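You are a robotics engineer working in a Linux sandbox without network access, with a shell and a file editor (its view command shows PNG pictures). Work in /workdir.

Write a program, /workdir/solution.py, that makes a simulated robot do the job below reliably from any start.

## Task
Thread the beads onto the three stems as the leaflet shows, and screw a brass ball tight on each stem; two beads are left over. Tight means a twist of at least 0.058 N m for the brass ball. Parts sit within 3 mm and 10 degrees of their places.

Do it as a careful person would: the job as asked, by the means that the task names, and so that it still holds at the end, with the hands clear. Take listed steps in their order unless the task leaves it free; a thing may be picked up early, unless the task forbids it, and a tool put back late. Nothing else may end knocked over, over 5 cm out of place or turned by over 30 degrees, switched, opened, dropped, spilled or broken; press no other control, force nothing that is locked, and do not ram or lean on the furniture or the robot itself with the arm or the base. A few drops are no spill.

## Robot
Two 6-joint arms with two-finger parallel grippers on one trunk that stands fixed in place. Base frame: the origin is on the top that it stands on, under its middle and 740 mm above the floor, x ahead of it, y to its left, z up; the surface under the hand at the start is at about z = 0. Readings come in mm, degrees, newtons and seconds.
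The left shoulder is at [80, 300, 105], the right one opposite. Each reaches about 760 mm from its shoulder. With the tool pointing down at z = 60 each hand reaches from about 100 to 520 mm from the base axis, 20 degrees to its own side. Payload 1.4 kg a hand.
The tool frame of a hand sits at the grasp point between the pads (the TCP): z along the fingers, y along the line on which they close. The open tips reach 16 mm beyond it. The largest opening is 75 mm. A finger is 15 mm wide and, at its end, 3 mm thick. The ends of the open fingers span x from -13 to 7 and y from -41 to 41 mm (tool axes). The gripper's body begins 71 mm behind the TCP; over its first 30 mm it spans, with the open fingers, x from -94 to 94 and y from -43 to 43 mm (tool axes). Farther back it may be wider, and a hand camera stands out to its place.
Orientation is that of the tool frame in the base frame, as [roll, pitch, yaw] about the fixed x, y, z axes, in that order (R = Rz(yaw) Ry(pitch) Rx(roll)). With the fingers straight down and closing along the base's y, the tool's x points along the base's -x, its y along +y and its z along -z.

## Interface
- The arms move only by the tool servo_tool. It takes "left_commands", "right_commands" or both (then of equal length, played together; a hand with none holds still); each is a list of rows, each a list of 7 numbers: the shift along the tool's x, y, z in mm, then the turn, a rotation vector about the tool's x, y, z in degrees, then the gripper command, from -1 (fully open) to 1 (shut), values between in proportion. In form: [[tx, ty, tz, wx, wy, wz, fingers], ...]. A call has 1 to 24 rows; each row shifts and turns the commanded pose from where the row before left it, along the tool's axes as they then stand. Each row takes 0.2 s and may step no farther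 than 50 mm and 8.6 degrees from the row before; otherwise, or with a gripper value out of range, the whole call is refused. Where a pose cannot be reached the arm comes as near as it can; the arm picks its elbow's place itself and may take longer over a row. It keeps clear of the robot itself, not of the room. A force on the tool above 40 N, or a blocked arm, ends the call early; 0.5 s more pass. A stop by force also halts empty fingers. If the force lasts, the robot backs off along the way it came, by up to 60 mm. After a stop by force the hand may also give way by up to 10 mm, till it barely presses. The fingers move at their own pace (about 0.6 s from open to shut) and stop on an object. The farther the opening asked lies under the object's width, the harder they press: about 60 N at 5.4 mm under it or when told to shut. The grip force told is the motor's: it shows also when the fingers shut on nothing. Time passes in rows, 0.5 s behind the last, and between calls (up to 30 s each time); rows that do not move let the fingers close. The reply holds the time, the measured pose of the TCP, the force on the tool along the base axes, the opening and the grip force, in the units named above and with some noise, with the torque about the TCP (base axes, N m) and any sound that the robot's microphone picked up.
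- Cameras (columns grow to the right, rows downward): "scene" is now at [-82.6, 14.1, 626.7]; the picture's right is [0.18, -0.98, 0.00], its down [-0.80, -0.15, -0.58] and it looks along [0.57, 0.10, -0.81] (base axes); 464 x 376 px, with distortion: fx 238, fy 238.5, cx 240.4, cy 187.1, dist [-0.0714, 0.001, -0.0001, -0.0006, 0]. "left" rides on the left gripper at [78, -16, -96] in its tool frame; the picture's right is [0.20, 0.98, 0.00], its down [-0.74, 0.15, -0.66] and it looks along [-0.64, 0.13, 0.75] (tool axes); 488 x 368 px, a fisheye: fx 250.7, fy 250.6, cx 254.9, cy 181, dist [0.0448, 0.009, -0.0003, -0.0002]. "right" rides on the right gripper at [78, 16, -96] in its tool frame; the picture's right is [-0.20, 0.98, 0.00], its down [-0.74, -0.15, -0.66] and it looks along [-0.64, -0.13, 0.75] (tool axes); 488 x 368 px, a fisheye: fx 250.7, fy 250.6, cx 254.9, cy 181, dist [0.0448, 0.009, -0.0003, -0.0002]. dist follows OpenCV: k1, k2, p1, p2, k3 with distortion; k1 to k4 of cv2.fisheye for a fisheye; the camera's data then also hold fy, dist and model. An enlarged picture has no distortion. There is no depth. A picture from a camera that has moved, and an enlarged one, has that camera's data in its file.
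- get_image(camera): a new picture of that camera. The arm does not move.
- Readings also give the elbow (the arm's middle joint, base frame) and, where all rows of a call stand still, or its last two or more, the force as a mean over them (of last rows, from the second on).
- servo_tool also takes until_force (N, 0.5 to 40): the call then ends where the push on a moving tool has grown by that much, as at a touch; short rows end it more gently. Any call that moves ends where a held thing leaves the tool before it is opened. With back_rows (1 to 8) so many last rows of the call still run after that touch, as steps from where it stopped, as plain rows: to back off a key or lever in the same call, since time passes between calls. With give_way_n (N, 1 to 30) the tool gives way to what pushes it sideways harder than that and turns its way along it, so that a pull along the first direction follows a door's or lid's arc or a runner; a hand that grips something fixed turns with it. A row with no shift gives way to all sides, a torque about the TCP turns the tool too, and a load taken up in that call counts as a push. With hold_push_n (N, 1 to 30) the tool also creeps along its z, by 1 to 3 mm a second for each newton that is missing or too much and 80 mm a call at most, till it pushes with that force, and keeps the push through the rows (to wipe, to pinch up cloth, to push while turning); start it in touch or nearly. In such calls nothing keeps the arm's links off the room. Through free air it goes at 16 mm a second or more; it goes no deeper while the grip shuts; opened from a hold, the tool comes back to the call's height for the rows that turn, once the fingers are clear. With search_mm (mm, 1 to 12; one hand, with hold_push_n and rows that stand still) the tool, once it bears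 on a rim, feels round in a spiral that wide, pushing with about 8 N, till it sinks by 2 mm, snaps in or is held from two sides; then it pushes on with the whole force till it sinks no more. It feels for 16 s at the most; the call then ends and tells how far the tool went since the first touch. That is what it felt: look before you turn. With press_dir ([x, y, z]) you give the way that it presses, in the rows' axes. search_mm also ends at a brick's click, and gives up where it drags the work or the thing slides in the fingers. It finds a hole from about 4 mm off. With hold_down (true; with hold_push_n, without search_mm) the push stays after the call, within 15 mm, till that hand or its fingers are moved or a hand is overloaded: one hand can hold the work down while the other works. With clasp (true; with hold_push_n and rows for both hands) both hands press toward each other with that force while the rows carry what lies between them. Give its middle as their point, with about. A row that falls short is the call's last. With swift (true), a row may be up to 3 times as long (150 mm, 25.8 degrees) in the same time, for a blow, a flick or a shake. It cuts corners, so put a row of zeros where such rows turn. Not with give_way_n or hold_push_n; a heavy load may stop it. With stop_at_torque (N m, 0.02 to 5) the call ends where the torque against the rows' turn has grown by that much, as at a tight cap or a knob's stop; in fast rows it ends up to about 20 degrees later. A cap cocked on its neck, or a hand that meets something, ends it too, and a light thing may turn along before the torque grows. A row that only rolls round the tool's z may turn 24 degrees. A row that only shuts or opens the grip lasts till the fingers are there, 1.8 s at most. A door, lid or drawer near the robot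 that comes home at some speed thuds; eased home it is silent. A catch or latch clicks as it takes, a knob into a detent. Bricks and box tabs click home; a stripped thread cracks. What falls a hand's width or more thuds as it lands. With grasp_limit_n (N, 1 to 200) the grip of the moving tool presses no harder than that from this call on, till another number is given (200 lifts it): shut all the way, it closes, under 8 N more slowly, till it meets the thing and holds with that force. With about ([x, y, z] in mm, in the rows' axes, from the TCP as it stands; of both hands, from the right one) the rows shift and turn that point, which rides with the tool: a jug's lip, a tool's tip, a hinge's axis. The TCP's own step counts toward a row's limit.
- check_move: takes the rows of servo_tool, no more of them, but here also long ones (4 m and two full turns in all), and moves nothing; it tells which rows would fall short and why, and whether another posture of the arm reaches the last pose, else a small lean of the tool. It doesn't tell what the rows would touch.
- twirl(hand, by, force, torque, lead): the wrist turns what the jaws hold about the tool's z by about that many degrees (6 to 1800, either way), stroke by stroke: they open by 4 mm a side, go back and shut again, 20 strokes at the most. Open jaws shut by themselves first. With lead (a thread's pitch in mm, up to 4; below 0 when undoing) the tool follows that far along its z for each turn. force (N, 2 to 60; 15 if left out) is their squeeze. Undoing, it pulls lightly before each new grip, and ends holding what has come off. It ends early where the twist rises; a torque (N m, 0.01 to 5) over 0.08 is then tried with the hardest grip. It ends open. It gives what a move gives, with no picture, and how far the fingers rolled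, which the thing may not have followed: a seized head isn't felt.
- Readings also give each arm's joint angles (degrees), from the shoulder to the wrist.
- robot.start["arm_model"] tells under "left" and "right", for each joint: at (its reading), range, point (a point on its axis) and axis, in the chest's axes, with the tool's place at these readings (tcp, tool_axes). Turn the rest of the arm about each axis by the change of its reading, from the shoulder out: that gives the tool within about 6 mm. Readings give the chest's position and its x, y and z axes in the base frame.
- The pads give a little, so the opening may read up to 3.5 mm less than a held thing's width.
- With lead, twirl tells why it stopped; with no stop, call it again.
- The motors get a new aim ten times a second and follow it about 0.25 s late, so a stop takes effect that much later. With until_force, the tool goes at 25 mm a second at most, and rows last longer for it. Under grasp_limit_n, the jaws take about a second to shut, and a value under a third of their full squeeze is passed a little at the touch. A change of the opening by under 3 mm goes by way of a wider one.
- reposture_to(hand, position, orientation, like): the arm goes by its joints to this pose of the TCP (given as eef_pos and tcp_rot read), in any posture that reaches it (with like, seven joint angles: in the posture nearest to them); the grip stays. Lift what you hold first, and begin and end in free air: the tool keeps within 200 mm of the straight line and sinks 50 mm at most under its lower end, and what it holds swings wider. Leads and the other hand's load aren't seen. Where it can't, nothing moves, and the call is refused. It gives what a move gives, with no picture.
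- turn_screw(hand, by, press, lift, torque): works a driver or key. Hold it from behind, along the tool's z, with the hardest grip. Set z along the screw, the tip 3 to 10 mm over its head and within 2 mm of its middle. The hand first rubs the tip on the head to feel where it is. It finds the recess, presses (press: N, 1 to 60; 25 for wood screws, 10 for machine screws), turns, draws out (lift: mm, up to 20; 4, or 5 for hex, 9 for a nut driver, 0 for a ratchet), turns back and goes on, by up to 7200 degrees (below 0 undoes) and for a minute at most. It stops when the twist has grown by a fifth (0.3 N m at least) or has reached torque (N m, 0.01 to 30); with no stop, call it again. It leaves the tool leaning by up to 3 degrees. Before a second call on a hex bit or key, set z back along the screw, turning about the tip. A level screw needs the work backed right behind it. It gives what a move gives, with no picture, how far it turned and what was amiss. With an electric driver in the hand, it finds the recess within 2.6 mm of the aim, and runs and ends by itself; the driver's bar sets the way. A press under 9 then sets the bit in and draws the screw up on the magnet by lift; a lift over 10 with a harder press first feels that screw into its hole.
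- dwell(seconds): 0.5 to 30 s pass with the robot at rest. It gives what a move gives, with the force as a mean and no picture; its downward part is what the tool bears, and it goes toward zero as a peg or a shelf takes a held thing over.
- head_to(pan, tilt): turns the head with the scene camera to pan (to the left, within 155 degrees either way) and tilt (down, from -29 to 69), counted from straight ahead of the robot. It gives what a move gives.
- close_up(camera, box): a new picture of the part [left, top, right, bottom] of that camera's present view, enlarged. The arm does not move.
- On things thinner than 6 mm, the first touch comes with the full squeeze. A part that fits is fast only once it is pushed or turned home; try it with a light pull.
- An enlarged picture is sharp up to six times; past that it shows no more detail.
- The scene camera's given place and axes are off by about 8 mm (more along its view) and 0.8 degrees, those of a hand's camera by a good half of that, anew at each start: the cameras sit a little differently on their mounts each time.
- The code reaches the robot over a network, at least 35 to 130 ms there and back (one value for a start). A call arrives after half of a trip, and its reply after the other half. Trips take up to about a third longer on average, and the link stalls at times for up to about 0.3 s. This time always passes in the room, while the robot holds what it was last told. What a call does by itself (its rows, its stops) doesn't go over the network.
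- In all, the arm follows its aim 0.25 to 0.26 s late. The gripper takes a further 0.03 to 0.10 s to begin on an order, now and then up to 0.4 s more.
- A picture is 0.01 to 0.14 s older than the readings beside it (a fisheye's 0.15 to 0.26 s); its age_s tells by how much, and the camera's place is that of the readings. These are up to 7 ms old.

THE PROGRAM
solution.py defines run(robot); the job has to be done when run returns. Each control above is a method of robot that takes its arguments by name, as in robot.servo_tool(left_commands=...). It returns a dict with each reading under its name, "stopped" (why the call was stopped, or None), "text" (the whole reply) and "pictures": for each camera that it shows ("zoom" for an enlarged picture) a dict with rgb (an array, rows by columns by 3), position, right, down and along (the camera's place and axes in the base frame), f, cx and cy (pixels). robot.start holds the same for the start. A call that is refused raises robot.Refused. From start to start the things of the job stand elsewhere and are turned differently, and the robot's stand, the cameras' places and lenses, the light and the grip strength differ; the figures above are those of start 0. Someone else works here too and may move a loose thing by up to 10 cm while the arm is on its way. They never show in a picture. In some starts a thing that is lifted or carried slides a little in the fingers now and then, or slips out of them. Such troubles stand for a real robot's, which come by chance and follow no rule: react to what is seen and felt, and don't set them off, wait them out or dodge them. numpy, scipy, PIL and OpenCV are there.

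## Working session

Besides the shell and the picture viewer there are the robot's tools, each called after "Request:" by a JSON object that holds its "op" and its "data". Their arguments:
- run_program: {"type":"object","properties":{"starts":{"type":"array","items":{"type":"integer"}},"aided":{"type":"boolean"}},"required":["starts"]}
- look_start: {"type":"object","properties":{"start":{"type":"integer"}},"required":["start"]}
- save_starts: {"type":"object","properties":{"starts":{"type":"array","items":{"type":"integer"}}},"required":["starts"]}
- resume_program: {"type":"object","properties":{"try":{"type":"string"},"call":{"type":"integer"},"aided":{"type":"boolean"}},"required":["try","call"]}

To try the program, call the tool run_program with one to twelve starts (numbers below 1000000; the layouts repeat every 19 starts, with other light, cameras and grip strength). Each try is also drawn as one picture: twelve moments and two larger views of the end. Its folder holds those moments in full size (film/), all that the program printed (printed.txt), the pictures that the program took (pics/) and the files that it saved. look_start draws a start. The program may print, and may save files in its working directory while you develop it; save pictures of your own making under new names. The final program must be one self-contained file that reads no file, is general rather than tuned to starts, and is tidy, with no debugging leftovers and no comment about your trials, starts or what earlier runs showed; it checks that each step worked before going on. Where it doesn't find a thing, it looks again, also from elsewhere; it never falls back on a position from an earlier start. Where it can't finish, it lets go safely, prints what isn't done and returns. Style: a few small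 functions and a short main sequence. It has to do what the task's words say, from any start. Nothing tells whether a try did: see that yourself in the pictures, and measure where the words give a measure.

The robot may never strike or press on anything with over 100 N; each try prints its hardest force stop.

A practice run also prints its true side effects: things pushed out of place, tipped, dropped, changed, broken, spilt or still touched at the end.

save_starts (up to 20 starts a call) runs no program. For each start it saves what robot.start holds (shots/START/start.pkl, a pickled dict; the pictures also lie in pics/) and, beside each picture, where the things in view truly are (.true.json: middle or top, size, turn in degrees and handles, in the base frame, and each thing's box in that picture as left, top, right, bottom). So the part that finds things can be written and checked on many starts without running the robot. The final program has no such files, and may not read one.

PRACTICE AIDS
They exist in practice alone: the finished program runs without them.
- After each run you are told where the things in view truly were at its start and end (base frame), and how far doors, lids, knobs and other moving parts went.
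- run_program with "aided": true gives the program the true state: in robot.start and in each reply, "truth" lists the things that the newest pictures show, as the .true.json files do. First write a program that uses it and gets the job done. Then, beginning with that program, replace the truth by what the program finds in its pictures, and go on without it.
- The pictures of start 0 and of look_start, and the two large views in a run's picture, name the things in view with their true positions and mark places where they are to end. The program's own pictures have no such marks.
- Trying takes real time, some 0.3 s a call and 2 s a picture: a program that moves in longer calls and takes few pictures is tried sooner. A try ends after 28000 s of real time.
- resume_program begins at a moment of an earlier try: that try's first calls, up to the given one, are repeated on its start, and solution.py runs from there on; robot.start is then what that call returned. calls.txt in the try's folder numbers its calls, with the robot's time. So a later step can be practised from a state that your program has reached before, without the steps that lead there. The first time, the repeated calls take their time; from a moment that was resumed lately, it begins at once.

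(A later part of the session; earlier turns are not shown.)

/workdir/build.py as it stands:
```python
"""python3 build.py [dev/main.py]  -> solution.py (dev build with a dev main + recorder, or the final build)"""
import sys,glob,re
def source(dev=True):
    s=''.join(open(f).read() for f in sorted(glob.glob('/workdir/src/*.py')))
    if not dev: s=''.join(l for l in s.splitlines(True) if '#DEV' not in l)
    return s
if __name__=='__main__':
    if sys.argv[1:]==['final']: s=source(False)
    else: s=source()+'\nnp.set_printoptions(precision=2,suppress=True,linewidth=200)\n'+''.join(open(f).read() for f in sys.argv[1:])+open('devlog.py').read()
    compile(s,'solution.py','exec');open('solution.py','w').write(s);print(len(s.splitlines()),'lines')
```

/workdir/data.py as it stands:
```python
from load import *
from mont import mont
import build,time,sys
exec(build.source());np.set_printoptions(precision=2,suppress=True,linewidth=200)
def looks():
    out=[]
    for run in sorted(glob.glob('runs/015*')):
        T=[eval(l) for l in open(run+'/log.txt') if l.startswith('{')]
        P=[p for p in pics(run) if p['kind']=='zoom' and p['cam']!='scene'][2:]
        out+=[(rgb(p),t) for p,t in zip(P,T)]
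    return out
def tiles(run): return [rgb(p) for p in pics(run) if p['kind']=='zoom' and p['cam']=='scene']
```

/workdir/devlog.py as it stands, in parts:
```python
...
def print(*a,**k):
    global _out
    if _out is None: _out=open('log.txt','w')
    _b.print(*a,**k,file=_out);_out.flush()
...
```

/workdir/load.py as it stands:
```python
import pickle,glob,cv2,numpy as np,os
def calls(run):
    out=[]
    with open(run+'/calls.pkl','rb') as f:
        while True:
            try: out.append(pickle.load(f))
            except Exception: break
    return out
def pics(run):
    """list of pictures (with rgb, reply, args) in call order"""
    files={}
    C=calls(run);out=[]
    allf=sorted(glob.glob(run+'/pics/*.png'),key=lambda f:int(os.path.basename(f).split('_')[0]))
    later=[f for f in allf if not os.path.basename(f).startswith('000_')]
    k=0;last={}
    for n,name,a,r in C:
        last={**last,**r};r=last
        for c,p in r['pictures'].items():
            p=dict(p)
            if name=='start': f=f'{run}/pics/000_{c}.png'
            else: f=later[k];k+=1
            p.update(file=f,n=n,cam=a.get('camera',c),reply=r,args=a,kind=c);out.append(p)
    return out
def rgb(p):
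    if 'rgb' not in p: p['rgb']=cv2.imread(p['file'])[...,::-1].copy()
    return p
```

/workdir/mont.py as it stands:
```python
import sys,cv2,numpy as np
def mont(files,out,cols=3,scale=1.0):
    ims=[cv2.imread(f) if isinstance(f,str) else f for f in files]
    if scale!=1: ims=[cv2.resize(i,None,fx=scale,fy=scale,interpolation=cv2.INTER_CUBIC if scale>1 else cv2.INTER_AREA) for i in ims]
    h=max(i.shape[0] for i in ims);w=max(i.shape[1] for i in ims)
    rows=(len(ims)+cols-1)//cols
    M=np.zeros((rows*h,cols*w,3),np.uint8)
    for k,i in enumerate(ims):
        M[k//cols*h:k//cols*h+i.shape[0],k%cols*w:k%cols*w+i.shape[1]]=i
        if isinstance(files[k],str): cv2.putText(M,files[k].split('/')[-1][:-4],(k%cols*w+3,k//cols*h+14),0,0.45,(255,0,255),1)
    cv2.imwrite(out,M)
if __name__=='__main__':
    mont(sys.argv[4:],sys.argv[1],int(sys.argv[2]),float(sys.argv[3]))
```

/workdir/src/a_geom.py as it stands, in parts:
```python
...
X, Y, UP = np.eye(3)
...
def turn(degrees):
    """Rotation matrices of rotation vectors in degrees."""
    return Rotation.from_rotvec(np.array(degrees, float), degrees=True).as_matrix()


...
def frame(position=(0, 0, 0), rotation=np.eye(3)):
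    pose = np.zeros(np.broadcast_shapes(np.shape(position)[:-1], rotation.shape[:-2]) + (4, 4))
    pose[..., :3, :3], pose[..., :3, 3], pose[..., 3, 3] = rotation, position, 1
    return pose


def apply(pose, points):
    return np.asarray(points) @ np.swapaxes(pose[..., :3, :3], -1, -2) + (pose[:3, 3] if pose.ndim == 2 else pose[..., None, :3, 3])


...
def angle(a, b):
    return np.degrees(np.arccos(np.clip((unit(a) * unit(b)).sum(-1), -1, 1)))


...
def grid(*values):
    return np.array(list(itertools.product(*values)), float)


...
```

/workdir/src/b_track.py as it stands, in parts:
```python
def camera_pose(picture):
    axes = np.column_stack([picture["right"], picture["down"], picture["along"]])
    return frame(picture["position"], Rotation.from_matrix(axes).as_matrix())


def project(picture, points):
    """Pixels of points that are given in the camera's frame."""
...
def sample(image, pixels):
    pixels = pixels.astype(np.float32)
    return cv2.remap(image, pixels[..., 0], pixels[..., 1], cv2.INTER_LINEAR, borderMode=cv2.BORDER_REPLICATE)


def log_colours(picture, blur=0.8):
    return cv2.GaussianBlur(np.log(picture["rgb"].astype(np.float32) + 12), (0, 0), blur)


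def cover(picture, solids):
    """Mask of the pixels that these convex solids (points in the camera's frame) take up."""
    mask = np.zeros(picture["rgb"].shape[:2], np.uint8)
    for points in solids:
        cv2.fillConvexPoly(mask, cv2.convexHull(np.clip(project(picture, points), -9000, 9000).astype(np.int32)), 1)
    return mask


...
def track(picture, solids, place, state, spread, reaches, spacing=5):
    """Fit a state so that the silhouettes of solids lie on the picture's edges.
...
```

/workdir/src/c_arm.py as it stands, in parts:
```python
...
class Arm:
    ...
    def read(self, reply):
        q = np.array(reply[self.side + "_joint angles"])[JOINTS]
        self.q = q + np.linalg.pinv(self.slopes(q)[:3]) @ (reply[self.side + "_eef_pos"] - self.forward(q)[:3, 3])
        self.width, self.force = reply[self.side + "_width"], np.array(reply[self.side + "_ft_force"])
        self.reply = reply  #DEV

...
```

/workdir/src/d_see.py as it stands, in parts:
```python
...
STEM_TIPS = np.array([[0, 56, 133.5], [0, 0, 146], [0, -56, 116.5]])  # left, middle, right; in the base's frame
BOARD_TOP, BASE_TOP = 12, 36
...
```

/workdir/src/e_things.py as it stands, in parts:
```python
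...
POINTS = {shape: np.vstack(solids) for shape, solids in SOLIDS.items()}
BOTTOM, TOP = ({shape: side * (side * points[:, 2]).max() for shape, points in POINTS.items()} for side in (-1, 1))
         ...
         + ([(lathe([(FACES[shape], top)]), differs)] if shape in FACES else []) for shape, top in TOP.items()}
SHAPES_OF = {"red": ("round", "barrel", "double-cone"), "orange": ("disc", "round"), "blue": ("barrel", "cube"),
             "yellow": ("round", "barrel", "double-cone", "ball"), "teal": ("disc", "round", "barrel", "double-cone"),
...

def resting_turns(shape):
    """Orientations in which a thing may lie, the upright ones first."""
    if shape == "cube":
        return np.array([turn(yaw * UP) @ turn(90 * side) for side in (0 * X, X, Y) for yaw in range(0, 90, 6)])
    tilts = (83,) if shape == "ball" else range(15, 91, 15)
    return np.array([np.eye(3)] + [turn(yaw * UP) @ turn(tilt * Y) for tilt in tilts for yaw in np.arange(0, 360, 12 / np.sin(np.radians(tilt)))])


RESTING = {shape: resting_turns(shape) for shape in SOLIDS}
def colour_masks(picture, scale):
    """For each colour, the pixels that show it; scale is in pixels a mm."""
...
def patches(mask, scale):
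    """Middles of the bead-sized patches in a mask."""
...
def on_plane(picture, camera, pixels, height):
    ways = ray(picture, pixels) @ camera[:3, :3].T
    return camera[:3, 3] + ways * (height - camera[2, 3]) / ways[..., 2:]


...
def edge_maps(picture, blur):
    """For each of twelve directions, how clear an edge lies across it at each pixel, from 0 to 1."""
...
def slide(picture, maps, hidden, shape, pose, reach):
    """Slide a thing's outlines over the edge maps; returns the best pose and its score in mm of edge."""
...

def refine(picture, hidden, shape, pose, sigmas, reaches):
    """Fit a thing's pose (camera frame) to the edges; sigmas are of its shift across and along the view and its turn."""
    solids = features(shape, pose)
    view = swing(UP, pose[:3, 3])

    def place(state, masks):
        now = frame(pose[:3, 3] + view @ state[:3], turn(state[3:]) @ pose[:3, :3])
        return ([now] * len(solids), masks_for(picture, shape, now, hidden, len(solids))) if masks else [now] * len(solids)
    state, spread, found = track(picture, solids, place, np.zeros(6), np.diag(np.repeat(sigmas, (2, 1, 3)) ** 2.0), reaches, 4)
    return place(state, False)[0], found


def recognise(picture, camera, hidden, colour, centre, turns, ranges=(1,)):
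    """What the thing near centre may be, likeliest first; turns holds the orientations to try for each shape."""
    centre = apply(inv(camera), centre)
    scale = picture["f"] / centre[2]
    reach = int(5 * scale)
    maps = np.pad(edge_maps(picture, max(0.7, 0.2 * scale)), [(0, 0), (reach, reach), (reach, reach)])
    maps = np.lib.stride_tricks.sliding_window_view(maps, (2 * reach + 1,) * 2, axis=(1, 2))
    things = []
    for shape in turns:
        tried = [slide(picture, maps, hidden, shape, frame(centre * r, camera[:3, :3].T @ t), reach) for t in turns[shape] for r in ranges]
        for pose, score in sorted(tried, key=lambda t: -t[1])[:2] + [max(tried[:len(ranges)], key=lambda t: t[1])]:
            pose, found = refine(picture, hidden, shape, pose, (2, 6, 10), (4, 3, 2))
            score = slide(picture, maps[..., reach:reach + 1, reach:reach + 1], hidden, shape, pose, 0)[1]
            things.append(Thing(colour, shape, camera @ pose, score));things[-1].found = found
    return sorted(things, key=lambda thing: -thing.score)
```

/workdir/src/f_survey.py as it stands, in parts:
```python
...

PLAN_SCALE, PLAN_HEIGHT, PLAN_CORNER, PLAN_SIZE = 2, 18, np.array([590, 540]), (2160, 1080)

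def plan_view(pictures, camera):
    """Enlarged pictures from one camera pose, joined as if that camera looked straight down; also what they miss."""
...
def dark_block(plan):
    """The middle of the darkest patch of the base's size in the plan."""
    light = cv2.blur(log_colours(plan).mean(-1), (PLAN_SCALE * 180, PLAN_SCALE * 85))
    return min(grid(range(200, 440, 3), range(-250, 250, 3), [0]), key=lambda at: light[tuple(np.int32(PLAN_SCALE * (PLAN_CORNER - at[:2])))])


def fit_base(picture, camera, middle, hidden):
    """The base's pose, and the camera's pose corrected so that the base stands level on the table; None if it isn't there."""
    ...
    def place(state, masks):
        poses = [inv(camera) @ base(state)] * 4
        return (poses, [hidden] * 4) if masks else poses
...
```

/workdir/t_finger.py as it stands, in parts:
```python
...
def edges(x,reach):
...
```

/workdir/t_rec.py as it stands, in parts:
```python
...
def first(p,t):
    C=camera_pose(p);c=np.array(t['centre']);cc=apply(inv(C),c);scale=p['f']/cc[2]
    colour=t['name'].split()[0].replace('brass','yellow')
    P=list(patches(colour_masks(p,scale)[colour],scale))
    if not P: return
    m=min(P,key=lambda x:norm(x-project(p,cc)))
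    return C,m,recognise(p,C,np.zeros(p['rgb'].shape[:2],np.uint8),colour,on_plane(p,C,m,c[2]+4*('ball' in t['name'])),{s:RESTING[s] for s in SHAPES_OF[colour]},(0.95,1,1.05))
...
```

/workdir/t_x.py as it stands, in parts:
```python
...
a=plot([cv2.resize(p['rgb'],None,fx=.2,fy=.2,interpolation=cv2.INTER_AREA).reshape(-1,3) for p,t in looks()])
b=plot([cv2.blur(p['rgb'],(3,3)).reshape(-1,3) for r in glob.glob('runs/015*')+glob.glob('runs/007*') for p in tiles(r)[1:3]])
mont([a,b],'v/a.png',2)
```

```bash
cd /workdir && cat >> src/f_survey.py <<'EOF'


def leaflet_foot(plan, base):
    """The frame at the middle of the leaflet's lower edge, x pointing behind it."""
    places = on_plane(plan, camera_pose(plan), np.moveaxis(np.indices(PLAN_SIZE[::-1])[::-1], 0, -1), 0)
    local, colours = apply(inv(base), places), log_colours(plan)
    neutral = (colours[..., 2] - colours[..., 0] > -0.25) & (local[..., 0] > 180) & (np.abs(local[..., 1]) < 330) & plan["rgb"].any(-1)
    neutral = cv2.morphologyEx(np.uint8(neutral), cv2.MORPH_OPEN, np.ones((3, 40 * PLAN_SCALE)))
    columns = np.flatnonzero(neutral.any(0))
    if len(columns) < 200 * PLAN_SCALE:
        return base @ frame(200 * X)
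    edge = places[len(neutral) - 1 - neutral[::-1, columns].argmax(0), columns]
    dx, dy, x, y = cv2.fitLine(np.float32(edge[:, :2]), cv2.DIST_L1, 0, 0.01, 0.01).ravel()
    edge = edge[np.abs((edge - [x, y, 0]) @ [dy, -dx, 0]) < 4]
    return frame(edge.mean(0) * [1, 1, 0], turn(np.degrees(np.arctan(-dx / dy)) * UP))


def cropped(picture, mask, middle, half):
    left, top = np.maximum(np.int32(middle) - half, 0)
    part = np.s_[top:top + 2 * half, left:left + 2 * half]
    return {**picture, "rgb": picture["rgb"][part], "cx": picture["cx"] - left, "cy": picture["cy"] - top}, mask[part]


def prism(pose, half=(0, 0), radius=0, top=0):
    return inv(pose), np.array(half), radius, top


class Table:
    """What stands where: the base and its stacks, the board, the leaflet and the loose things."""

    def __init__(self, base, leaflet):
        self.base, self.board, self.leaflet = base, base, leaflet
        self.stacks = [[], [], []]
        self.sightings = []  # for each loose thing, what it may be, likeliest first

    def surface(self, place):
        """The height of what a thing at this place stands on."""
        if (np.abs(apply(inv(self.base), place)[:2]) < BASE_HALF).all():
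            return BASE_TOP
        return BOARD_TOP * (np.abs(apply(inv(self.board), place)[:2] - BOARD_MIDDLE[:2]) < BOARD_HALF).all()

    def tip(self, stem):
        return apply(self.base, STEM_TIPS[stem])

    def stack_top(self, stem):
        return BASE_TOP + sum(TOP[thing.shape] - BOTTOM[thing.shape] for thing in self.stacks[stem])

    def next_place(self, stem, shape):
        """Where the next part for a stem belongs, in the base's frame."""
        return frame([*STEM_TIPS[stem, :2], self.stack_top(stem) - BOTTOM[shape]])

    def threaded(self):
        return [apply(self.base @ thing.pose, POINTS[thing.shape]) for stack in self.stacks for thing in stack]

    def clearance(self, points, but=None):
        """How far points lie from the nearest obstacle, up to 25 mm; but is a loose thing or a stem's number to leave out."""
        prisms = [prism(self.board @ frame(BOARD_MIDDLE), BOARD_HALF, 0.5, BOARD_TOP), prism(self.base, BASE_HALF, 3, BASE_TOP),
                  prism(self.leaflet @ frame(rotation=turn(LEAFLET_LEAN * Y)) @ frame(100 * X), (100, 225), 4, 320)]
        prisms += [prism(frame(place), radius=radius, top=top) for place, radius, top in OWN_BODY]
        prisms += [prism(self.board @ frame(place), radius=4, top=BOARD_TOP + 9) for place in PEGS]
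        prisms += [prism(self.base @ frame(STEM_TIPS[stem] * [1, 1, 0]), radius=15, top=max(STEM_TIPS[stem, 2], self.stack_top(stem)) + 2)
                   for stem in range(3) if stem != but]
        prisms += [prism(frame(thing.centre), radius=15, top=thing.extent(UP) + 2) for thing, *_ in self.sightings if thing is not but]
        room = np.minimum(points[..., 2], 25)
        for inverse, half, radius, top in prisms:
            low = points @ inverse[2, :3] + inverse[2, 3] < top + 25
            local = apply(inverse, points[low])
            beside = np.abs(local[:, :2]) - half
            beside = norm(np.maximum(beside, 0), axis=1) + np.minimum(beside.max(1), 0) - radius
            room[low] = np.minimum(room[low], np.maximum(beside, local[:, 2] - top))
        return room

    def note_things(self, plan, hidden):
        """Replace what is known of the loose things by what a plan shows, wherever it shows the table."""
        camera = camera_pose(plan)
        leaflet = apply(self.leaflet, grid((0, 300), (-240, 240), [0]))
        plate = apply(self.base, grid([-38], (-30, 30), (16, 32)))
        hidden = hidden | cover(plan, [apply(inv(camera), points) for points in (leaflet, plate, *self.threaded())])
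        unclear = cv2.dilate(hidden, np.ones((12 * PLAN_SCALE,) * 2))
        self.sightings = [s for s in self.sightings if sample(unclear, project(plan, apply(inv(camera), [[s[0].centre]]))).any()]
        for colour, mask in colour_masks(plan, PLAN_SCALE).items():
            for middle in patches(mask & (hidden == 0), PLAN_SCALE):
                centre = on_plane(plan, camera, middle, self.surface(on_plane(plan, camera, middle, PLAN_HEIGHT)) + 10)
                picture, mask = cropped(plan, hidden, middle, 35 * PLAN_SCALE)
                things = recognise(picture, camera, mask, centre, {kind: RESTING[kind[1]] for kind in kinds_like(colour)})
                for thing in things:
                    thing.slide_to(camera[:3, 3], self.surface(centre) + thing.extent(-UP))
                self.add(things)

    def add(self, things):
        """Note a sighting; of two at one place the clearer one stays."""
        rivals = [s for s in self.sightings if norm((s[0].centre - things[0].centre)[:2]) < 13]
        if things[0].score > max([FAINT] + [s[0].score for s in rivals]):
            self.sightings = [s for s in self.sightings if s not in rivals] + [things]
EOF
python3 - <<'EOF'
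s=open('/workdir/src/f_survey.py').read()
s=s.replace("PLAN_SCALE, PLAN_HEIGHT,","""BASE_HALF, BOARD_HALF, BOARD_MIDDLE = np.array([37.5, 90]), np.array([127, 287]), 34.3 * X  # in the base's frame
PEGS = np.vstack([grid((-60, -7, 46), (-245, -190, -135, 135, 190, 245), [0]), grid([99], (-135, 135), [0])])
LEAFLET_LEAN = 28
OWN_BODY = [((60, 300, 0), 60, 150), ((60, -300, 0), 60, 150), ((0, 0, 0), 70, 700)]  # place, radius, top
FAINT = 12  # a score below which a patch of colour is no thing
PLAN_SCALE, PLAN_HEIGHT,""",1)
open('/workdir/src/f_survey.py','w').write(s)
s=open('/workdir/src/e_things.py').read()
a=s.index('SHAPES_OF =');b=s.index('def resting_turns')
s=s[:a]+'''BALL = ("brass", "ball")
STACKS = [  # the leaflet's beads for the left, middle and right stem, from the bottom up
    [("orange", "disc"), ("teal", "round"), ("yellow", "barrel"), ("white", "round"), ("red", "double-cone")],
    [("blue", "barrel"), ("white", "cube"), ("red", "round"), ("teal", "barrel"), ("yellow", "double-cone")],
    [("teal", "disc"), ("blue", "cube"), ("yellow", "round"), ("white", "disc"), ("orange", "round")],
]
KIT = sum(STACKS, []) + [BALL] * 3 + [("teal", "double-cone"), ("red", "barrel")]


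def kinds_like(colour):
    """The parts that a patch of this colour may be; brass mirrors yellow or orange."""
    return [kind for kind in KIT if kind[0] == colour or kind == BALL and colour in ("yellow", "orange")]


class Thing:
    def __init__(self, kind, pose, score=0):
        self.kind, self.shape, self.pose, self.score = kind, kind[1], pose, score

    @property
    def centre(self):
        return self.pose[:3, 3]

    def extent(self, way):
        return (POINTS[self.shape] @ self.pose[:3, :3].T @ way).max()

    def slide_to(self, eye, height):
        """Move it along the line of sight until its centre has this height."""
        self.pose = frame(eye + (self.centre - eye) * (height - eye[2]) / (self.centre - eye)[2], self.pose[:3, :3])


'''+s[b:]
a=s.index('def recognise')
s=s[:a]+'''def recognise(picture, camera, hidden, centre, turns, ranges=(1,)):
    """What the thing near centre may be, likeliest first; turns holds each kind's orientations, the expected one first."""
    centre = apply(inv(camera), centre)
    scale = picture["f"] / centre[2]
    reach = int(5 * scale)
    maps = np.pad(edge_maps(picture, max(0.7, 0.2 * scale)), [(0, 0), (reach, reach), (reach, reach)])
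    maps = np.lib.stride_tricks.sliding_window_view(maps, (2 * reach + 1,) * 2, axis=(1, 2))
    things = []
    for kind, rotations in turns.items():
        tried = [slide(picture, maps, hidden, kind[1], frame(centre * r, camera[:3, :3].T @ t), reach) for t in rotations for r in ranges]
        fits = []
        for pose, _ in sorted(tried, key=lambda t: -t[1])[:2] + [max(tried[:len(ranges)], key=lambda t: t[1])]:
            pose = refine(picture, hidden, kind[1], pose)
            score = slide(picture, maps[..., reach:reach + 1, reach:reach + 1], hidden, kind[1], pose, 0)[1]
            fits.append(Thing(kind, camera @ pose, score + 4 * (abs((camera @ pose)[:3, 2] @ rotations[0, :, 2]) > 0.98)))
        things.append(max(fits, key=lambda thing: thing.score))
    return sorted(things, key=lambda thing: -thing.score)
'''
s=s.replace('''def refine(picture, hidden, shape, pose, sigmas, reaches):
    """Fit a thing's pose (camera frame) to the edges; sigmas are of its shift across and along the view and its turn."""''','''def refine(picture, hidden, shape, pose):
    """Fit a thing's pose in the camera's frame to the picture's edges."""''')
s=s.replace('''    state, spread, found = track(picture, solids, place, np.zeros(6), np.diag(np.repeat(sigmas, (2, 1, 3)) ** 2.0), reaches, 4)
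    return place(state, False)[0], found''','''    return place(track(picture, solids, place, np.zeros(6), np.diag([2., 2, 6, 10, 10, 10]) ** 2, (4, 3, 2), 4)[0], False)[0]''')
open('/workdir/src/e_things.py','w').write(s)
EOF
cat > lay.py <<'EOF'
import json,glob,pickle,re,os,numpy as np
from load import calls
L={k:[] for k in range(19)}
def add(k,t):
    if t['name'].startswith('brass'):
        if all(np.linalg.norm(np.subtract(o['centre'],t['centre']))>8 for o in L[k] if o['name']==t['name']): L[k].append(t)
    elif all(o['name']!=t['name'] for o in L[k]): L[k].append(t)
for f in sorted(glob.glob('shots/*/pics/*.true.json')):
    for t in json.load(open(f))['things']: add(int(f.split('/')[1])%19,t)
for run in sorted(glob.glob('runs/0*')):
    k=int(run.split('start')[1])%19
    if os.path.exists(run+'/calls.pkl') and int(run[5:8]) not in (10,11,12,13,14):
        for n,name,a,r in calls(run):
            for t in r.get('truth',[]): add(k,t)
print({k:len(v) for k,v in L.items()});pickle.dump(L,open('layouts.pkl','wb'))
EOF
python3 lay.py
cat > t_sur.py <<'EOF'
exec(open('data.py').read())
LAY=pickle.load(open('layouts.pkl','rb'))
def one(run):
    T=tiles(run)[:6];C=camera_pose(T[0]);t0=time.time()
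    plan,missed=plan_view(T,C);m=dark_block(plan)
    p=min(T,key=lambda p:norm(project(p,apply(inv(C),m))-[232,190]))
    base,C2=fit_base(p,C,m,np.zeros((380,464),np.uint8))
    plan,missed=plan_view(T,C2);im=plan['rgb'][...,::-1].copy();P=camera_pose(plan)
    tb=Table(base,leaflet_foot(plan,base));tb.note_things(plan,missed)
    px=lambda x:np.int32(project(plan,apply(inv(P),x)))
    cv2.polylines(im,[px(apply(tb.leaflet,[[0,-216,0],[0,216,0]]))],True,(0,0,255),3)
    L=LAY[int(run.split('start')[1])%19];B=np.array([min((315,265),key=lambda x:abs(x-base[0,3])),min((55,5,-45,-95,-145),key=lambda y:abs(y-base[1,3])),0]);out=[];E=[]
    for s in tb.sightings:
        c=apply(inv(base),s[0].centre)+B;t=min(L,key=lambda t:norm(c-t['centre']));e=c-t['centre']
        cv2.putText(im,s[0].shape[:4]+str(round(s[0].score)),px(s[0].centre)+[-40,-25],0,1.2,(255,0,255),3)
        if norm(e)<15: E.append(e)
        if ' '.join(s[0].kind) not in t['name'] or norm(e[:2])>3 or s[0].score-s[1].score<5: out.append(f"  {t['name']} {t['tilt']} {e} {[(x.kind[1],round(x.score),round(angle(x.pose[:3,2],UP))) for x in s]} {s[0].kind[0]} {c}")
    print(run,len(tb.sightings),len(L),apply(inv(base),tb.leaflet[:3,3]),np.median(np.abs(E),0),round(time.time()-t0),'\n'+'\n'.join(out),flush=True)
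    return im
from multiprocessing import Pool
cv2.setNumThreads(1);show=lambda *a:0
mont(Pool(2).map(one,sorted(glob.glob('runs/015*')+glob.glob('runs/007*'))),'v/a.png',3,0.3)
EOF
OMP_NUM_THREADS=1 python3 t_sur.py
```

```text
{0: 23, 1: 16, 2: 23, 3: 16, 4: 16, 5: 23, 6: 23, 7: 16, 8: 16, 9: 16, 10: 16, 11: 16, 12: 16, 13: 16, 14: 16, 15: 16, 16: 16, 17: 16, 18: 16}
runs/007_start33 24 16 [210.19 -11.92   0.  ] [0.27 0.14 0.3 ] 9 
  red double-cone bead 0 [-50.65  -0.17   0.69] [('double-cone', 71, 17), ('round', 64, 2), ('barrel', 61, 13), ('disc', 36, 34)] teal [257.35 -10.17  22.69]
  teal round bead 118 [-1.55  0.75  1.49] [('disc', 38, 59), ('barrel', 31, 5), ('double-cone', 30, 41), ('round', 28, 10)] teal [ 187.45 -290.25   11.49]
  red double-cone bead 0 [-0.21 -0.11 -0.33] [('double-cone', 86, 2), ('round', 82, 5), ('barrel', 52, 11)] red [307.79 -10.11  21.67]
  teal disc bead 0 [-16.69  39.55   6.58] [('barrel', 88, 1), ('round', 38, 6), ('double-cone', 31, 6)] red [ 255.31 -390.45   24.58]
  yellow double-cone bead 0 [-0.82 -0.11 -0.53] [('round', 58, 7), ('double-cone', 57, 4), ('barrel', 49, 6), ('ball', 21, 4)] yellow [467.18  47.89  21.47]
  red round bead 0 [-19.56  89.87  -8.15] [('barrel', 55, 3), ('ball', 50, 5), ('round', 43, 8), ('double-cone', 42, 78)] yellow [235.44 189.87  12.85]
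  orange disc bead 0 [-46.06 -57.11  -5.47] [('barrel', 52, 0), ('ball', 42, 3), ('double-cone', 34, 78), ('round', 32, 6)] yellow [208.94 -12.11  12.53]
  brass ball 0 [-1.62 -0.12  0.06] [('barrel', 59, 6), ('ball', 42, 4), ('double-cone', 30, 72), ('round', 29, 72)] yellow [391.38  94.88  25.06]
  orange round bead 0 [-269.14  283.75    1.5 ] [('round', 17, 72), ('cube', 6, 87), ('disc', 0, 58)] white [ 76.86 501.75  10.5 ]
  orange round bead 0 [-137.63  278.73    2.92] [('disc', 29, 67), ('round', 24, 68), ('cube', 10, 86)] white [208.37 496.73  11.92]
  teal barrel bead 87 [-77.69 -12.13   4.01] [('disc', 26, 70), ('cube', 16, 2), ('round', 15, 75)] white [ 116.31 -354.13   12.01]
  orange round bead 0 [-222.53  142.     -0.85] [('cube', 28, 91), ('disc', 22, 87), ('round', 20, 92)] white [123.47 360.     8.15]
runs/007_start20 27 16 [197.28 -85.07   0.  ] [0.52 0.46 0.36] 10 
  red double-cone bead 0 [-53.03  -0.03  -0.53] [('round', 61, 7), ('double-cone', 58, 6), ('barrel', 40, 17), ('disc', 27, 23)] teal [254.97 189.97  21.47]
  teal disc bead 0 [-53.1    0.66   6.53] [('barrel', 91, 0), ('round', 40, 18), ('double-cone', 35, 21)] red [ 254.9  -189.34   24.53]
  yellow double-cone bead 0 [-0.74 -0.49 -0.19] [('double-cone', 78, 3), ('round', 73, 9), ('barrel', 52, 8), ('ball', 21, 84)] yellow [388.26 216.51  21.81]
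  yellow double-cone bead 0 [96.69 30.67 -5.21] [('ball', 65, 4), ('barrel', 46, 45), ('round', 44, 18), ('double-cone', 32, 6)] brass [485.69 247.67  16.79]
  brass ball 0 [-0.37  0.05 -0.24] [('barrel', 48, 2), ('double-cone', 40, 92), ('ball', 39, 4), ('round', 28, 82)] yellow [253.63   8.05  24.76]
  white disc bead 0 [ 24.23 129.97   7.04] [('barrel', 59, 5), ('ball', 49, 4), ('round', 48, 75), ('double-cone', 44, 9)] yellow [385.23  49.97  25.04]
  yellow double-cone bead 0 [79.6  25.27  3.08] [('barrel', 38, 6), ('ball', 22, 82), ('double-cone', 14, 97), ('round', 10, 85)] yellow [468.6  242.27  25.08]
  white cube bead 90 [ 0.21 -1.08  0.39] [('cube', 39, 89), ('round', 36, 89), ('disc', 22, 96)] white [314.21 365.92   8.39]
  teal disc bead 0 [-187.25 -168.68   -6.01] [('disc', 28, 69), ('cube', 25, 89), ('round', 19, 89)] white [ 120.75 -358.68   11.99]
  red round bead 0 [-87.64  15.55   3.5 ] [('disc', 22, 90), ('cube', 7, 88), ('round', 7, 72)] white [155.36 399.55  12.5 ]
  teal barrel bead 0 [-162.16 -261.6   -12.55] [('disc', 27, 95), ('cube', 20, 3), ('round', 11, 68)] white [  70.84 -391.6    12.45]
  red round bead 0 [-172.19   21.76    2.57] [('disc', 24, 61), ('round', 22, 47), ('cube', 20, 1)] white [ 70.81 405.76  11.57]
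  red round bead 0 [-170.95    5.88    3.4 ] [('disc', 28, 99), ('round', 21, 70), ('cube', 16, 93)] white [ 72.05 389.88  12.4 ]
  teal disc bead 0 [ -72.02 -346.23   -5.79] [('disc', 14, 74), ('cube', 14, 106), ('round', 8, 75)] white [ 235.98 -536.23   12.21]
runs/015_start39 28 16 [196.71 -84.68   0.  ] [0.44 0.4  0.34] 10 
  red double-cone bead 0 [-53.57   0.05  -0.47] [('round', 62, 8), ('double-cone', 62, 6), ('barrel', 49, 9), ('disc', 33, 23)] teal [254.43 190.05  21.53]
  red double-cone bead 0 [-0.1  -0.38 -0.54] [('round', 68, 7), ('double-cone', 68, 6), ('barrel', 58, 7)] red [307.9  189.62  21.46]
  teal disc bead 0 [-52.83   0.39   6.54] [('barrel', 93, 0), ('round', 41, 19), ('double-cone', 39, 26)] red [ 255.17 -189.61   24.54]
  orange round bead 0 [-2.51 -2.28  0.7 ] [('round', 64, 10), ('disc', 45, 72), ('ball', 25, 12)] orange [385.49 375.72   9.7 ]
  yellow double-cone bead 0 [96.16 30.88 -5.19] [('ball', 73, 5), ('barrel', 63, 7), ('round', 44, 6), ('double-cone', 42, 19)] brass [485.16 247.88  16.81]
  white disc bead 0 [ 24.24 129.9    6.99] [('barrel', 62, 5), ('ball', 52, 3), ('double-cone', 38, 12), ('round', 37, 14)] yellow [385.24  49.9   24.99]
  brass ball 0 [-0.37  0.31 -0.31] [('barrel', 58, 2), ('round', 38, 9), ('ball', 37, 3), ('double-cone', 26, 84)] yellow [253.63   8.31  24.69]
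  teal disc bead 0 [-184.91 -159.75   -9.95] [('cube', 20, 90), ('disc', 19, 78), ('round', 12, 76)] white [ 123.09 -349.75    8.05]
  red round bead 0 [-118.07  -30.48    3.37] [('disc', 28, 80), ('round', 17, 79), ('cube', 16, 91)] white [124.93 353.52  12.37]
  teal disc bead 0 [-234.74 -229.76   -7.46] [('round', 15, 45), ('disc', 13, 33), ('cube', 13, 0)] white [  73.26 -419.76   10.54]
  red round bead 0 [-110.72  -19.62    3.47] [('disc', 33, 86), ('cube', 26, 90), ('round', 25, 80)] white [132.28 364.38  12.47]
  teal disc bead 0 [-176.54 -173.21   -9.32] [('cube', 29, 89), ('disc', 16, 47), ('round', 12, 55)] white [ 131.46 -363.21    8.68]
  red round bead 0 [-182.11  -10.05    3.5 ] [('disc', 33, 90), ('cube', 11, 8), ('round', 10, 99)] white [ 60.89 373.95  12.5 ]
  red round bead 0 [-178.34  128.35    2.76] [('disc', 28, 64), ('round', 28, 71), ('cube', 11, 93)] white [ 64.66 512.35  11.76]
  teal barrel bead 0 [-120.27 -209.7   -12.5 ] [('disc', 32, 89), ('cube', 24, 2), ('round', 10, 7)] white [ 112.73 -339.7    12.5 ]
runs/007_start30 31 16 [215.67 -26.11   0.  ] [0.44 0.39 0.39] 11 
  red double-cone bead 0 [-52.31   0.23  -1.01] [('round', 72, 2), ('double-cone', 66, 9), ('barrel', 55, 14), ('disc', 33, 8)] teal [255.69  40.23  20.99]
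  teal round bead 0 [0.83 0.81 0.48] [('round', 55, 7), ('barrel', 53, 3), ('double-cone', 44, 14), ('disc', 43, 29)] teal [ 230.83 -220.19   21.48]
  red double-cone bead 0 [-0.61 -0.09 -0.26] [('round', 64, 11), ('double-cone', 61, 7), ('barrel', 51, 8)] red [307.39  39.91  21.74]
  red round bead 0 [  6.93   3.6  -11.8 ] [('round', 79, 4), ('double-cone', 55, 8), ('barrel', 54, 4)] red [281.93 195.6    9.2 ]
  teal barrel bead 0 [ -0.07 -55.01  -0.23] [('barrel', 76, 3), ('round', 39, 17), ('double-cone', 35, 6)] red [ 254.93 -340.01   24.77]
  teal barrel bead 0 [-95.78 -19.76 -11.4 ] [('barrel', 53, 13), ('ball', 45, 5), ('round', 41, 4), ('double-cone', 33, 8)] yellow [ 159.22 -304.76   13.6 ]
  brass ball 0 [-0.33 -0.41 -0.29] [('barrel', 48, 2), ('ball', 41, 3), ('round', 41, 3), ('double-cone', 36, 95)] yellow [207.67 -97.41  12.71]
  brass ball 0 [ 40.56 -55.67  11.81] [('barrel', 41, 3), ('round', 40, 7), ('double-cone', 31, 29), ('ball', 30, 6)] yellow [ 248.56 -152.67   24.81]
  teal disc bead 0 [-127.94  -11.49    6.28] [('disc', 21, 76), ('cube', 12, 90), ('round', 7, 78)] white [ 154.06 -409.49   12.28]
  red round bead 0 [-121.01  211.85   -8.5 ] [('disc', 20, 92), ('cube', 10, 88), ('round', 4, 78)] white [153.99 403.85  12.5 ]
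  red round bead 0 [-142.01  178.55  -12.47] [('cube', 21, 4), ('disc', 21, 77), ('round', 20, 80)] white [132.99 370.55   8.53]
  teal barrel bead 0 [-132.34  -77.69  -12.59] [('disc', 27, 83), ('cube', 22, 88), ('round', 17, 75)] white [ 122.66 -362.69   12.41]
  red round bead 0 [-205.98  198.51   -8.59] [('disc', 29, 97), ('cube', 9, 87), ('round', 7, 103)] white [ 69.02 390.51  12.41]
  teal disc bead 0 [-212.21    6.15    6.34] [('disc', 25, 78), ('cube', 14, 91), ('round', 4, 101)] white [  69.79 -391.85   12.34]
  red round bead 0 [-134.2   192.53  -12.73] [('cube', 15, 88), ('disc', 14, 73), ('round', 12, 64)] white [140.8  384.53   8.27]
  red round bead 0 [-206.27  110.95  -11.63] [('disc', 24, 31), ('round', 23, 50), ('cube', 14, 2)] white [ 68.73 302.95   9.37]
  teal disc bead 0 [-143.56   17.41    6.35] [('disc', 25, 78), ('cube', 16, 87), ('round', 9, 74)] white [ 138.44 -380.59   12.35]
  red round bead 0 [-187.01  115.2    -8.75] [('disc', 20, 75), ('round', 16, 75), ('cube', 11, 5)] white [ 87.99 307.2   12.25]
  red round bead 0 [-207.19  214.82   -9.47] [('disc', 26, 60), ('round', 23, 48), ('cube', 20, 3)] white [ 67.81 406.82  11.53]
runs/015_start41 25 16 [208.41 -14.85   0.  ] [0.56 0.49 0.43] 9 
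  orange disc bead 51 [42.66 23.87 10.53] [('round', 60, 8), ('double-cone', 57, 7), ('barrel', 55, 12), ('disc', 34, 33)] teal [254.66 189.87  21.53]
  red double-cone bead 0 [-0.32 -0.07 -0.52] [('round', 60, 7), ('double-cone', 58, 6), ('barrel', 53, 8)] red [314.68 198.93  21.48]
  red round bead 0 [-0.43 -0.4   0.36] [('round', 62, 6), ('barrel', 60, 3), ('double-cone', 57, 11)] red [175.57 308.6    9.36]
  teal disc bead 0 [-52.89   0.5    6.57] [('barrel', 89, 1), ('round', 43, 18), ('double-cone', 35, 5)] red [ 255.11 -189.5    24.57]
  brass ball 0 [ -8.35 -45.44   0.14] [('barrel', 63, 7), ('ball', 40, 8), ('round', 37, 20), ('double-cone', 35, 20)] yellow [437.65 110.56  25.14]
  brass ball 0 [-2.22 -0.74  0.19] [('barrel', 55, 7), ('ball', 42, 8), ('double-cone', 38, 17), ('round', 38, 17)] yellow [443.78 155.26  25.19]
  white disc bead 0 [ -8.26 -51.62   2.  ] [('barrel', 49, 90), ('ball', 43, 9), ('round', 27, 21), ('double-cone', 27, 14)] yellow [383.74 -65.62  20.  ]
  red round bead 0 [-43.5   60.27   3.39] [('disc', 30, 81), ('cube', 30, 91), ('round', 28, 79)] white [132.5  369.27  12.39]
  teal barrel bead 0 [ -82.6  -234.46   -4.57] [('cube', 34, 89), ('round', 24, 76), ('disc', 20, 73)] white [ 126.4  -361.46    8.43]
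  teal barrel bead 0 [ -93.96 -216.9    -0.83] [('disc', 34, 73), ('round', 24, 79), ('cube', 20, 89)] white [ 115.04 -343.9    12.17]
  red round bead 0 [-110.82  123.86   -0.27] [('cube', 33, 5), ('round', 28, 7), ('disc', 23, 14)] white [ 65.18 432.86   8.73]
  red round bead 0 [-62.97  34.28   3.48] [('disc', 36, 87), ('cube', 19, 87), ('round', 16, 80)] white [113.03 343.28  12.48]
runs/015_start49 28 16 [216.08 -26.46   0.  ] [0.53 0.28 0.31] 10 
  red double-cone bead 0 [-52.89   0.22  -0.81] [('round', 73, 4), ('double-cone', 65, 14), ('barrel', 51, 15), ('disc', 33, 14)] teal [255.11  40.22  21.19]
  red double-cone bead 0 [-0.17 -0.1  -0.57] [('round', 74, 7), ('double-cone', 69, 5), ('barrel', 48, 15)] red [307.83  39.9   21.43]
  red round bead 0 [  7.15   3.49 -11.84] [('round', 79, 4), ('barrel', 54, 3), ('double-cone', 50, 3)] red [282.15 195.49   9.16]
  teal barrel bead 0 [ -0.23 -54.73  -0.32] [('barrel', 87, 2), ('round', 42, 8), ('double-cone', 37, 5)] red [ 254.77 -339.73   24.68]
  yellow barrel bead 87 [0.73 3.48 2.5 ] [('round', 42, 76), ('double-cone', 40, 76), ('barrel', 40, 89), ('ball', 20, 78)] yellow [ 405.73 -396.52   10.5 ]
  brass ball 0 [-0.27  0.39 -0.28] [('barrel', 49, 2), ('double-cone', 36, 8), ('round', 35, 4), ('ball', 34, 8)] yellow [207.73 -96.61  12.72]
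  teal barrel bead 0 [-97.83 -18.26 -11.32] [('barrel', 43, 15), ('ball', 42, 6), ('round', 39, 5), ('double-cone', 32, 94)] yellow [ 157.17 -303.26   13.68]
  brass ball 0 [ 40.39 -55.33  11.89] [('barrel', 45, 4), ('ball', 36, 8), ('round', 35, 5), ('double-cone', 29, 94)] yellow [ 248.39 -152.33   24.89]
  teal barrel bead 0 [-124.7   -85.29  -16.78] [('cube', 25, 88), ('disc', 24, 81), ('round', 17, 75)] white [ 130.3  -370.29    8.22]
  red round bead 0 [-150.73  166.3   -12.92] [('cube', 31, 89), ('disc', 27, 78), ('round', 21, 89)] white [124.27 358.3    8.08]
  red round bead 0 [ 27.15 352.37  -9.44] [('disc', 29, 61), ('round', 14, 91), ('cube', 13, 89)] white [302.15 544.37  11.56]
  teal barrel bead 0 [-131.23  -72.5   -12.63] [('disc', 29, 80), ('cube', 20, 89), ('round', 20, 77)] white [ 123.77 -357.5    12.37]
  red round bead 0 [-217.58  179.63   -8.51] [('disc', 31, 92), ('cube', 14, 91), ('round', 12, 85)] white [ 57.42 371.63  12.49]
  teal barrel bead 0 [-144.85  -58.08  -12.5 ] [('disc', 33, 90), ('cube', 23, 84), ('round', 18, 87)] white [ 110.15 -343.08   12.5 ]
  red round bead 0 [-220.27  218.67  -10.49] [('round', 20, 28), ('disc', 18, 42), ('cube', 17, 98)] white [ 54.73 410.67  10.51]
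  teal barrel bead 0 [-201.48 -102.92  -14.48] [('round', 13, 59), ('cube', 8, 2), ('disc', 4, 81)] white [  53.52 -387.92   10.52]
runs/015_start43 31 23 [204.41  34.09   0.  ] [0.59 1.13 0.43] 10 
  teal double-cone bead 0 [ 1.02 -0.12 -0.98] [('round', 80, 2), ('double-cone', 68, 14), ('barrel', 63, 14), ('disc', 37, 14)] teal [206.02  89.88  21.02]
  teal round bead 0 [-5.23  3.39  4.21] [('barrel', 85, 7), ('round', 84, 3), ('double-cone', 64, 11), ('disc', 46, 23)] teal [ 177.77 -143.61   25.21]
  red double-cone bead 0 [ 0.16 -0.66 -0.9 ] [('round', 75, 3), ('double-cone', 69, 5), ('barrel', 58, 18)] red [235.16 133.34  21.1 ]
  red round bead 0 [ 0.51 -3.54  4.47] [('barrel', 82, 11), ('round', 61, 5), ('double-cone', 60, 7)] red [119.51 226.46  13.47]
  brass ball 0 [  8.54   0.36 -11.94] [('barrel', 64, 6), ('ball', 59, 4), ('double-cone', 37, 15), ('round', 30, 11)] yellow [426.54  57.36  13.06]
  brass ball 0 [  8.55  -0.28 -11.92] [('barrel', 72, 6), ('ball', 63, 3), ('double-cone', 40, 16), ('round', 33, 11)] yellow [426.55   5.72  13.08]
  brass ball 0 [-1.55 -1.11  0.21] [('barrel', 61, 8), ('ball', 41, 5), ('round', 36, 30), ('double-cone', 35, 25)] yellow [393.45 140.89  25.21]
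  red round bead 0 [-57.97 142.66   3.33] [('disc', 35, 78), ('cube', 15, 94), ('round', 12, 102)] white [ 61.03 372.66  12.33]
  red round bead 0 [  3.85 113.01   3.41] [('disc', 19, 98), ('cube', 18, 93), ('round', 11, 75)] white [122.85 343.01  12.41]
  red barrel bead 0 [-74.02 -76.19 -16.64] [('cube', 27, 3), ('round', 24, 11), ('disc', 22, 63)] white [ 130.98 -366.19    8.36]
  teal barrel bead 0 [ -50.84 -135.95   -0.51] [('disc', 30, 91), ('cube', 18, 87), ('round', 10, 103)] white [  60.16 -369.95   12.49]
  red barrel bead 0 [-135.54 -126.31  -15.64] [('round', 18, 6), ('cube', 17, 87), ('disc', 16, 30)] white [  69.46 -416.31    9.36]
  red round bead 0 [ 11.98 129.91  -0.47] [('cube', 27, 3), ('disc', 19, 65), ('round', 13, 87)] white [130.98 359.91   8.53]
  red barrel bead 0 [-89.89 -52.86 -12.78] [('disc', 39, 74), ('cube', 18, 89), ('round', 11, 89)] white [ 115.11 -342.86   12.22]
  red round bead 0 [-53.13 163.42   2.89] [('disc', 22, 67), ('cube', 17, 7), ('round', 15, 58)] white [ 65.87 393.42  11.89]
  red round bead 0 [-55.91 123.68   3.23] [('disc', 22, 75), ('cube', 16, 100), ('round', 13, 76)] white [ 63.09 353.68  12.23]
  orange round bead 0 [-73.54 253.67  -0.79] [('cube', 15, 90), ('disc', 10, 89), ('round', 8, 0)] white [219.46 549.67   8.21]
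  white cube bead 90 [-65.04  99.58   1.33] [('cube', 19, 8), ('round', 15, 60), ('disc', 11, 84)] white [170.96 365.58   9.33]
runs/015_start50 26 16 [217.42 110.4    0.  ] [0.7  0.36 0.23] 10 
  red double-cone bead 0 [-36.49  15.24  -0.44] [('round', 71, 8), ('double-cone', 61, 7), ('barrel', 54, 11), ('disc', 30, 34)] teal [254.51  90.24  21.56]
  teal round bead 136 [ 1.81 -2.38 -0.16] [('disc', 34, 37), ('round', 28, 11), ('barrel', 27, 14), ('double-cone', 25, 12)] teal [ 201.81 -139.38    9.84]
  red double-cone bead 0 [-0.46 -0.03 -0.49] [('round', 72, 8), ('double-cone', 61, 6), ('barrel', 51, 13)] red [290.54  74.97  21.51]
  teal disc bead 0 [-53.11   0.26   6.69] [('barrel', 75, 2), ('round', 37, 18), ('double-cone', 31, 26)] red [ 254.89 -289.74   24.69]
  yellow round bead 0 [-5.21  3.25  3.75] [('barrel', 55, 2), ('round', 54, 4), ('double-cone', 39, 6), ('ball', 22, 6)] yellow [ 299.79 -214.75   24.75]
  white round bead 0 [72.65 42.9  -4.19] [('ball', 66, 5), ('barrel', 55, 9), ('round', 39, 11), ('double-cone', 37, 27)] brass [ 484.65 -188.1    16.81]
  red double-cone bead 0 [-88.45 -13.25 -11.9 ] [('ball', 36, 79), ('round', 32, 15), ('double-cone', 28, 33), ('barrel', 25, 4)] brass [202.55  61.75  10.1 ]
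  brass ball 0 [-1.65  0.11  0.02] [('barrel', 62, 5), ('ball', 41, 4), ('double-cone', 29, 19), ('round', 22, 5)] yellow [388.35 -20.89  25.02]
  red round bead 0 [-72.12 142.73   3.38] [('disc', 38, 81), ('cube', 28, 91), ('round', 23, 77)] white [133.88 375.73  12.38]
  red round bead 0 [-80.94 127.82   3.33] [('disc', 23, 78), ('round', 20, 76), ('cube', 16, 90)] white [125.06 360.82  12.33]
  teal barrel bead 0 [-126.38 -126.51  -12.5 ] [('disc', 28, 91), ('cube', 26, 89), ('round', 13, 55)] white [ 128.62 -361.51   12.5 ]
  red round bead 0 [-141.27  206.19   -0.82] [('cube', 37, 1), ('disc', 30, 9), ('round', 25, 6)] white [ 64.73 439.19   8.18]
  red round bead 0 [-90.76 113.52   3.4 ] [('disc', 33, 81), ('round', 22, 94), ('cube', 17, 90)] white [115.24 346.52  12.4 ]
  teal barrel bead 0 [-143.66 -107.54  -12.52] [('disc', 34, 88), ('cube', 24, 88), ('round', 21, 87)] white [ 111.34 -342.54   12.48]
runs/015_start52 29 16 [210.35 -12.42   0.  ] [0.73 0.3  0.35] 9 
  red double-cone bead 0 [-53.95   0.18   0.17] [('double-cone', 71, 8), ('round', 70, 2), ('barrel', 64, 13), ('disc', 38, 14)] teal [254.05  -9.82  22.17]
  teal round bead 118 [-2.15  1.36  1.  ] [('disc', 48, 52), ('round', 37, 61), ('double-cone', 35, 43), ('barrel', 29, 26)] teal [ 186.85 -289.64   11.  ]
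  red double-cone bead 0 [ 0.25  0.06 -0.73] [('round', 74, 5), ('double-cone', 69, 4), ('barrel', 49, 12)] red [308.25  -9.94  21.27]
  teal disc bead 0 [-17.27  40.18   6.54] [('barrel', 102, 0), ('round', 46, 6), ('double-cone', 38, 2)] red [ 254.73 -389.82   24.54]
  yellow double-cone bead 0 [-0.76 -1.24 -0.19] [('double-cone', 59, 3), ('round', 54, 5), ('barrel', 48, 2), ('ball', 22, 8)] yellow [467.24  46.76  21.81]
  red round bead 0 [-18.5   89.14  -8.16] [('barrel', 66, 3), ('ball', 50, 7), ('round', 43, 6), ('double-cone', 40, 78)] yellow [236.5  189.14  12.84]
  orange disc bead 0 [-45.86 -56.92  -5.35] [('barrel', 55, 1), ('ball', 43, 4), ('round', 40, 21), ('double-cone', 39, 102)] yellow [209.14 -11.92  12.65]
  brass ball 0 [-1.42 -0.87  0.08] [('barrel', 67, 6), ('ball', 48, 4), ('round', 35, 16), ('double-cone', 33, 20)] yellow [391.58  94.13  25.08]
  orange round bead 0 [-70.54 276.74   2.88] [('disc', 32, 66), ('round', 22, 75), ('cube', 22, 89)] white [275.46 494.74  11.88]
  teal barrel bead 87 [-66.7  -14.5    4.36] [('disc', 35, 79), ('cube', 31, 91), ('round', 28, 77)] white [ 127.3  -356.5    12.36]
  orange round bead 0 [-212.82  149.44    3.48] [('disc', 29, 87), ('cube', 24, 91), ('round', 21, 77)] white [133.18 367.44  12.48]
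  orange round bead 0 [-227.82  128.31    3.29] [('disc', 33, 77), ('cube', 21, 90), ('round', 20, 78)] white [118.18 346.31  12.29]
  orange round bead 0 [-284.59  158.08    3.48] [('disc', 31, 93), ('cube', 18, 3), ('round', 10, 85)] white [ 61.41 376.08  12.48]
  teal barrel bead 87 [-129.43  -77.6     1.61] [('round', 13, 9), ('cube', 12, 91), ('disc', 11, 50)] white [  64.57 -419.6     9.61]
  teal barrel bead 87 [-131.76  -25.96    2.5 ] [('round', 16, 76), ('cube', 8, 87), ('disc', 7, 74)] white [  62.24 -367.96   10.5 ]
  orange round bead 0 [-287.45  289.96    3.16] [('disc', 25, 73), ('round', 24, 70), ('cube', 6, 3)] white [ 58.55 507.96  12.16]
  teal round bead 118 [-121.38  -10.66   -0.53] [('disc', 26, 32), ('round', 25, 52), ('cube', 12, 7)] white [  67.62 -301.66    9.47]
```

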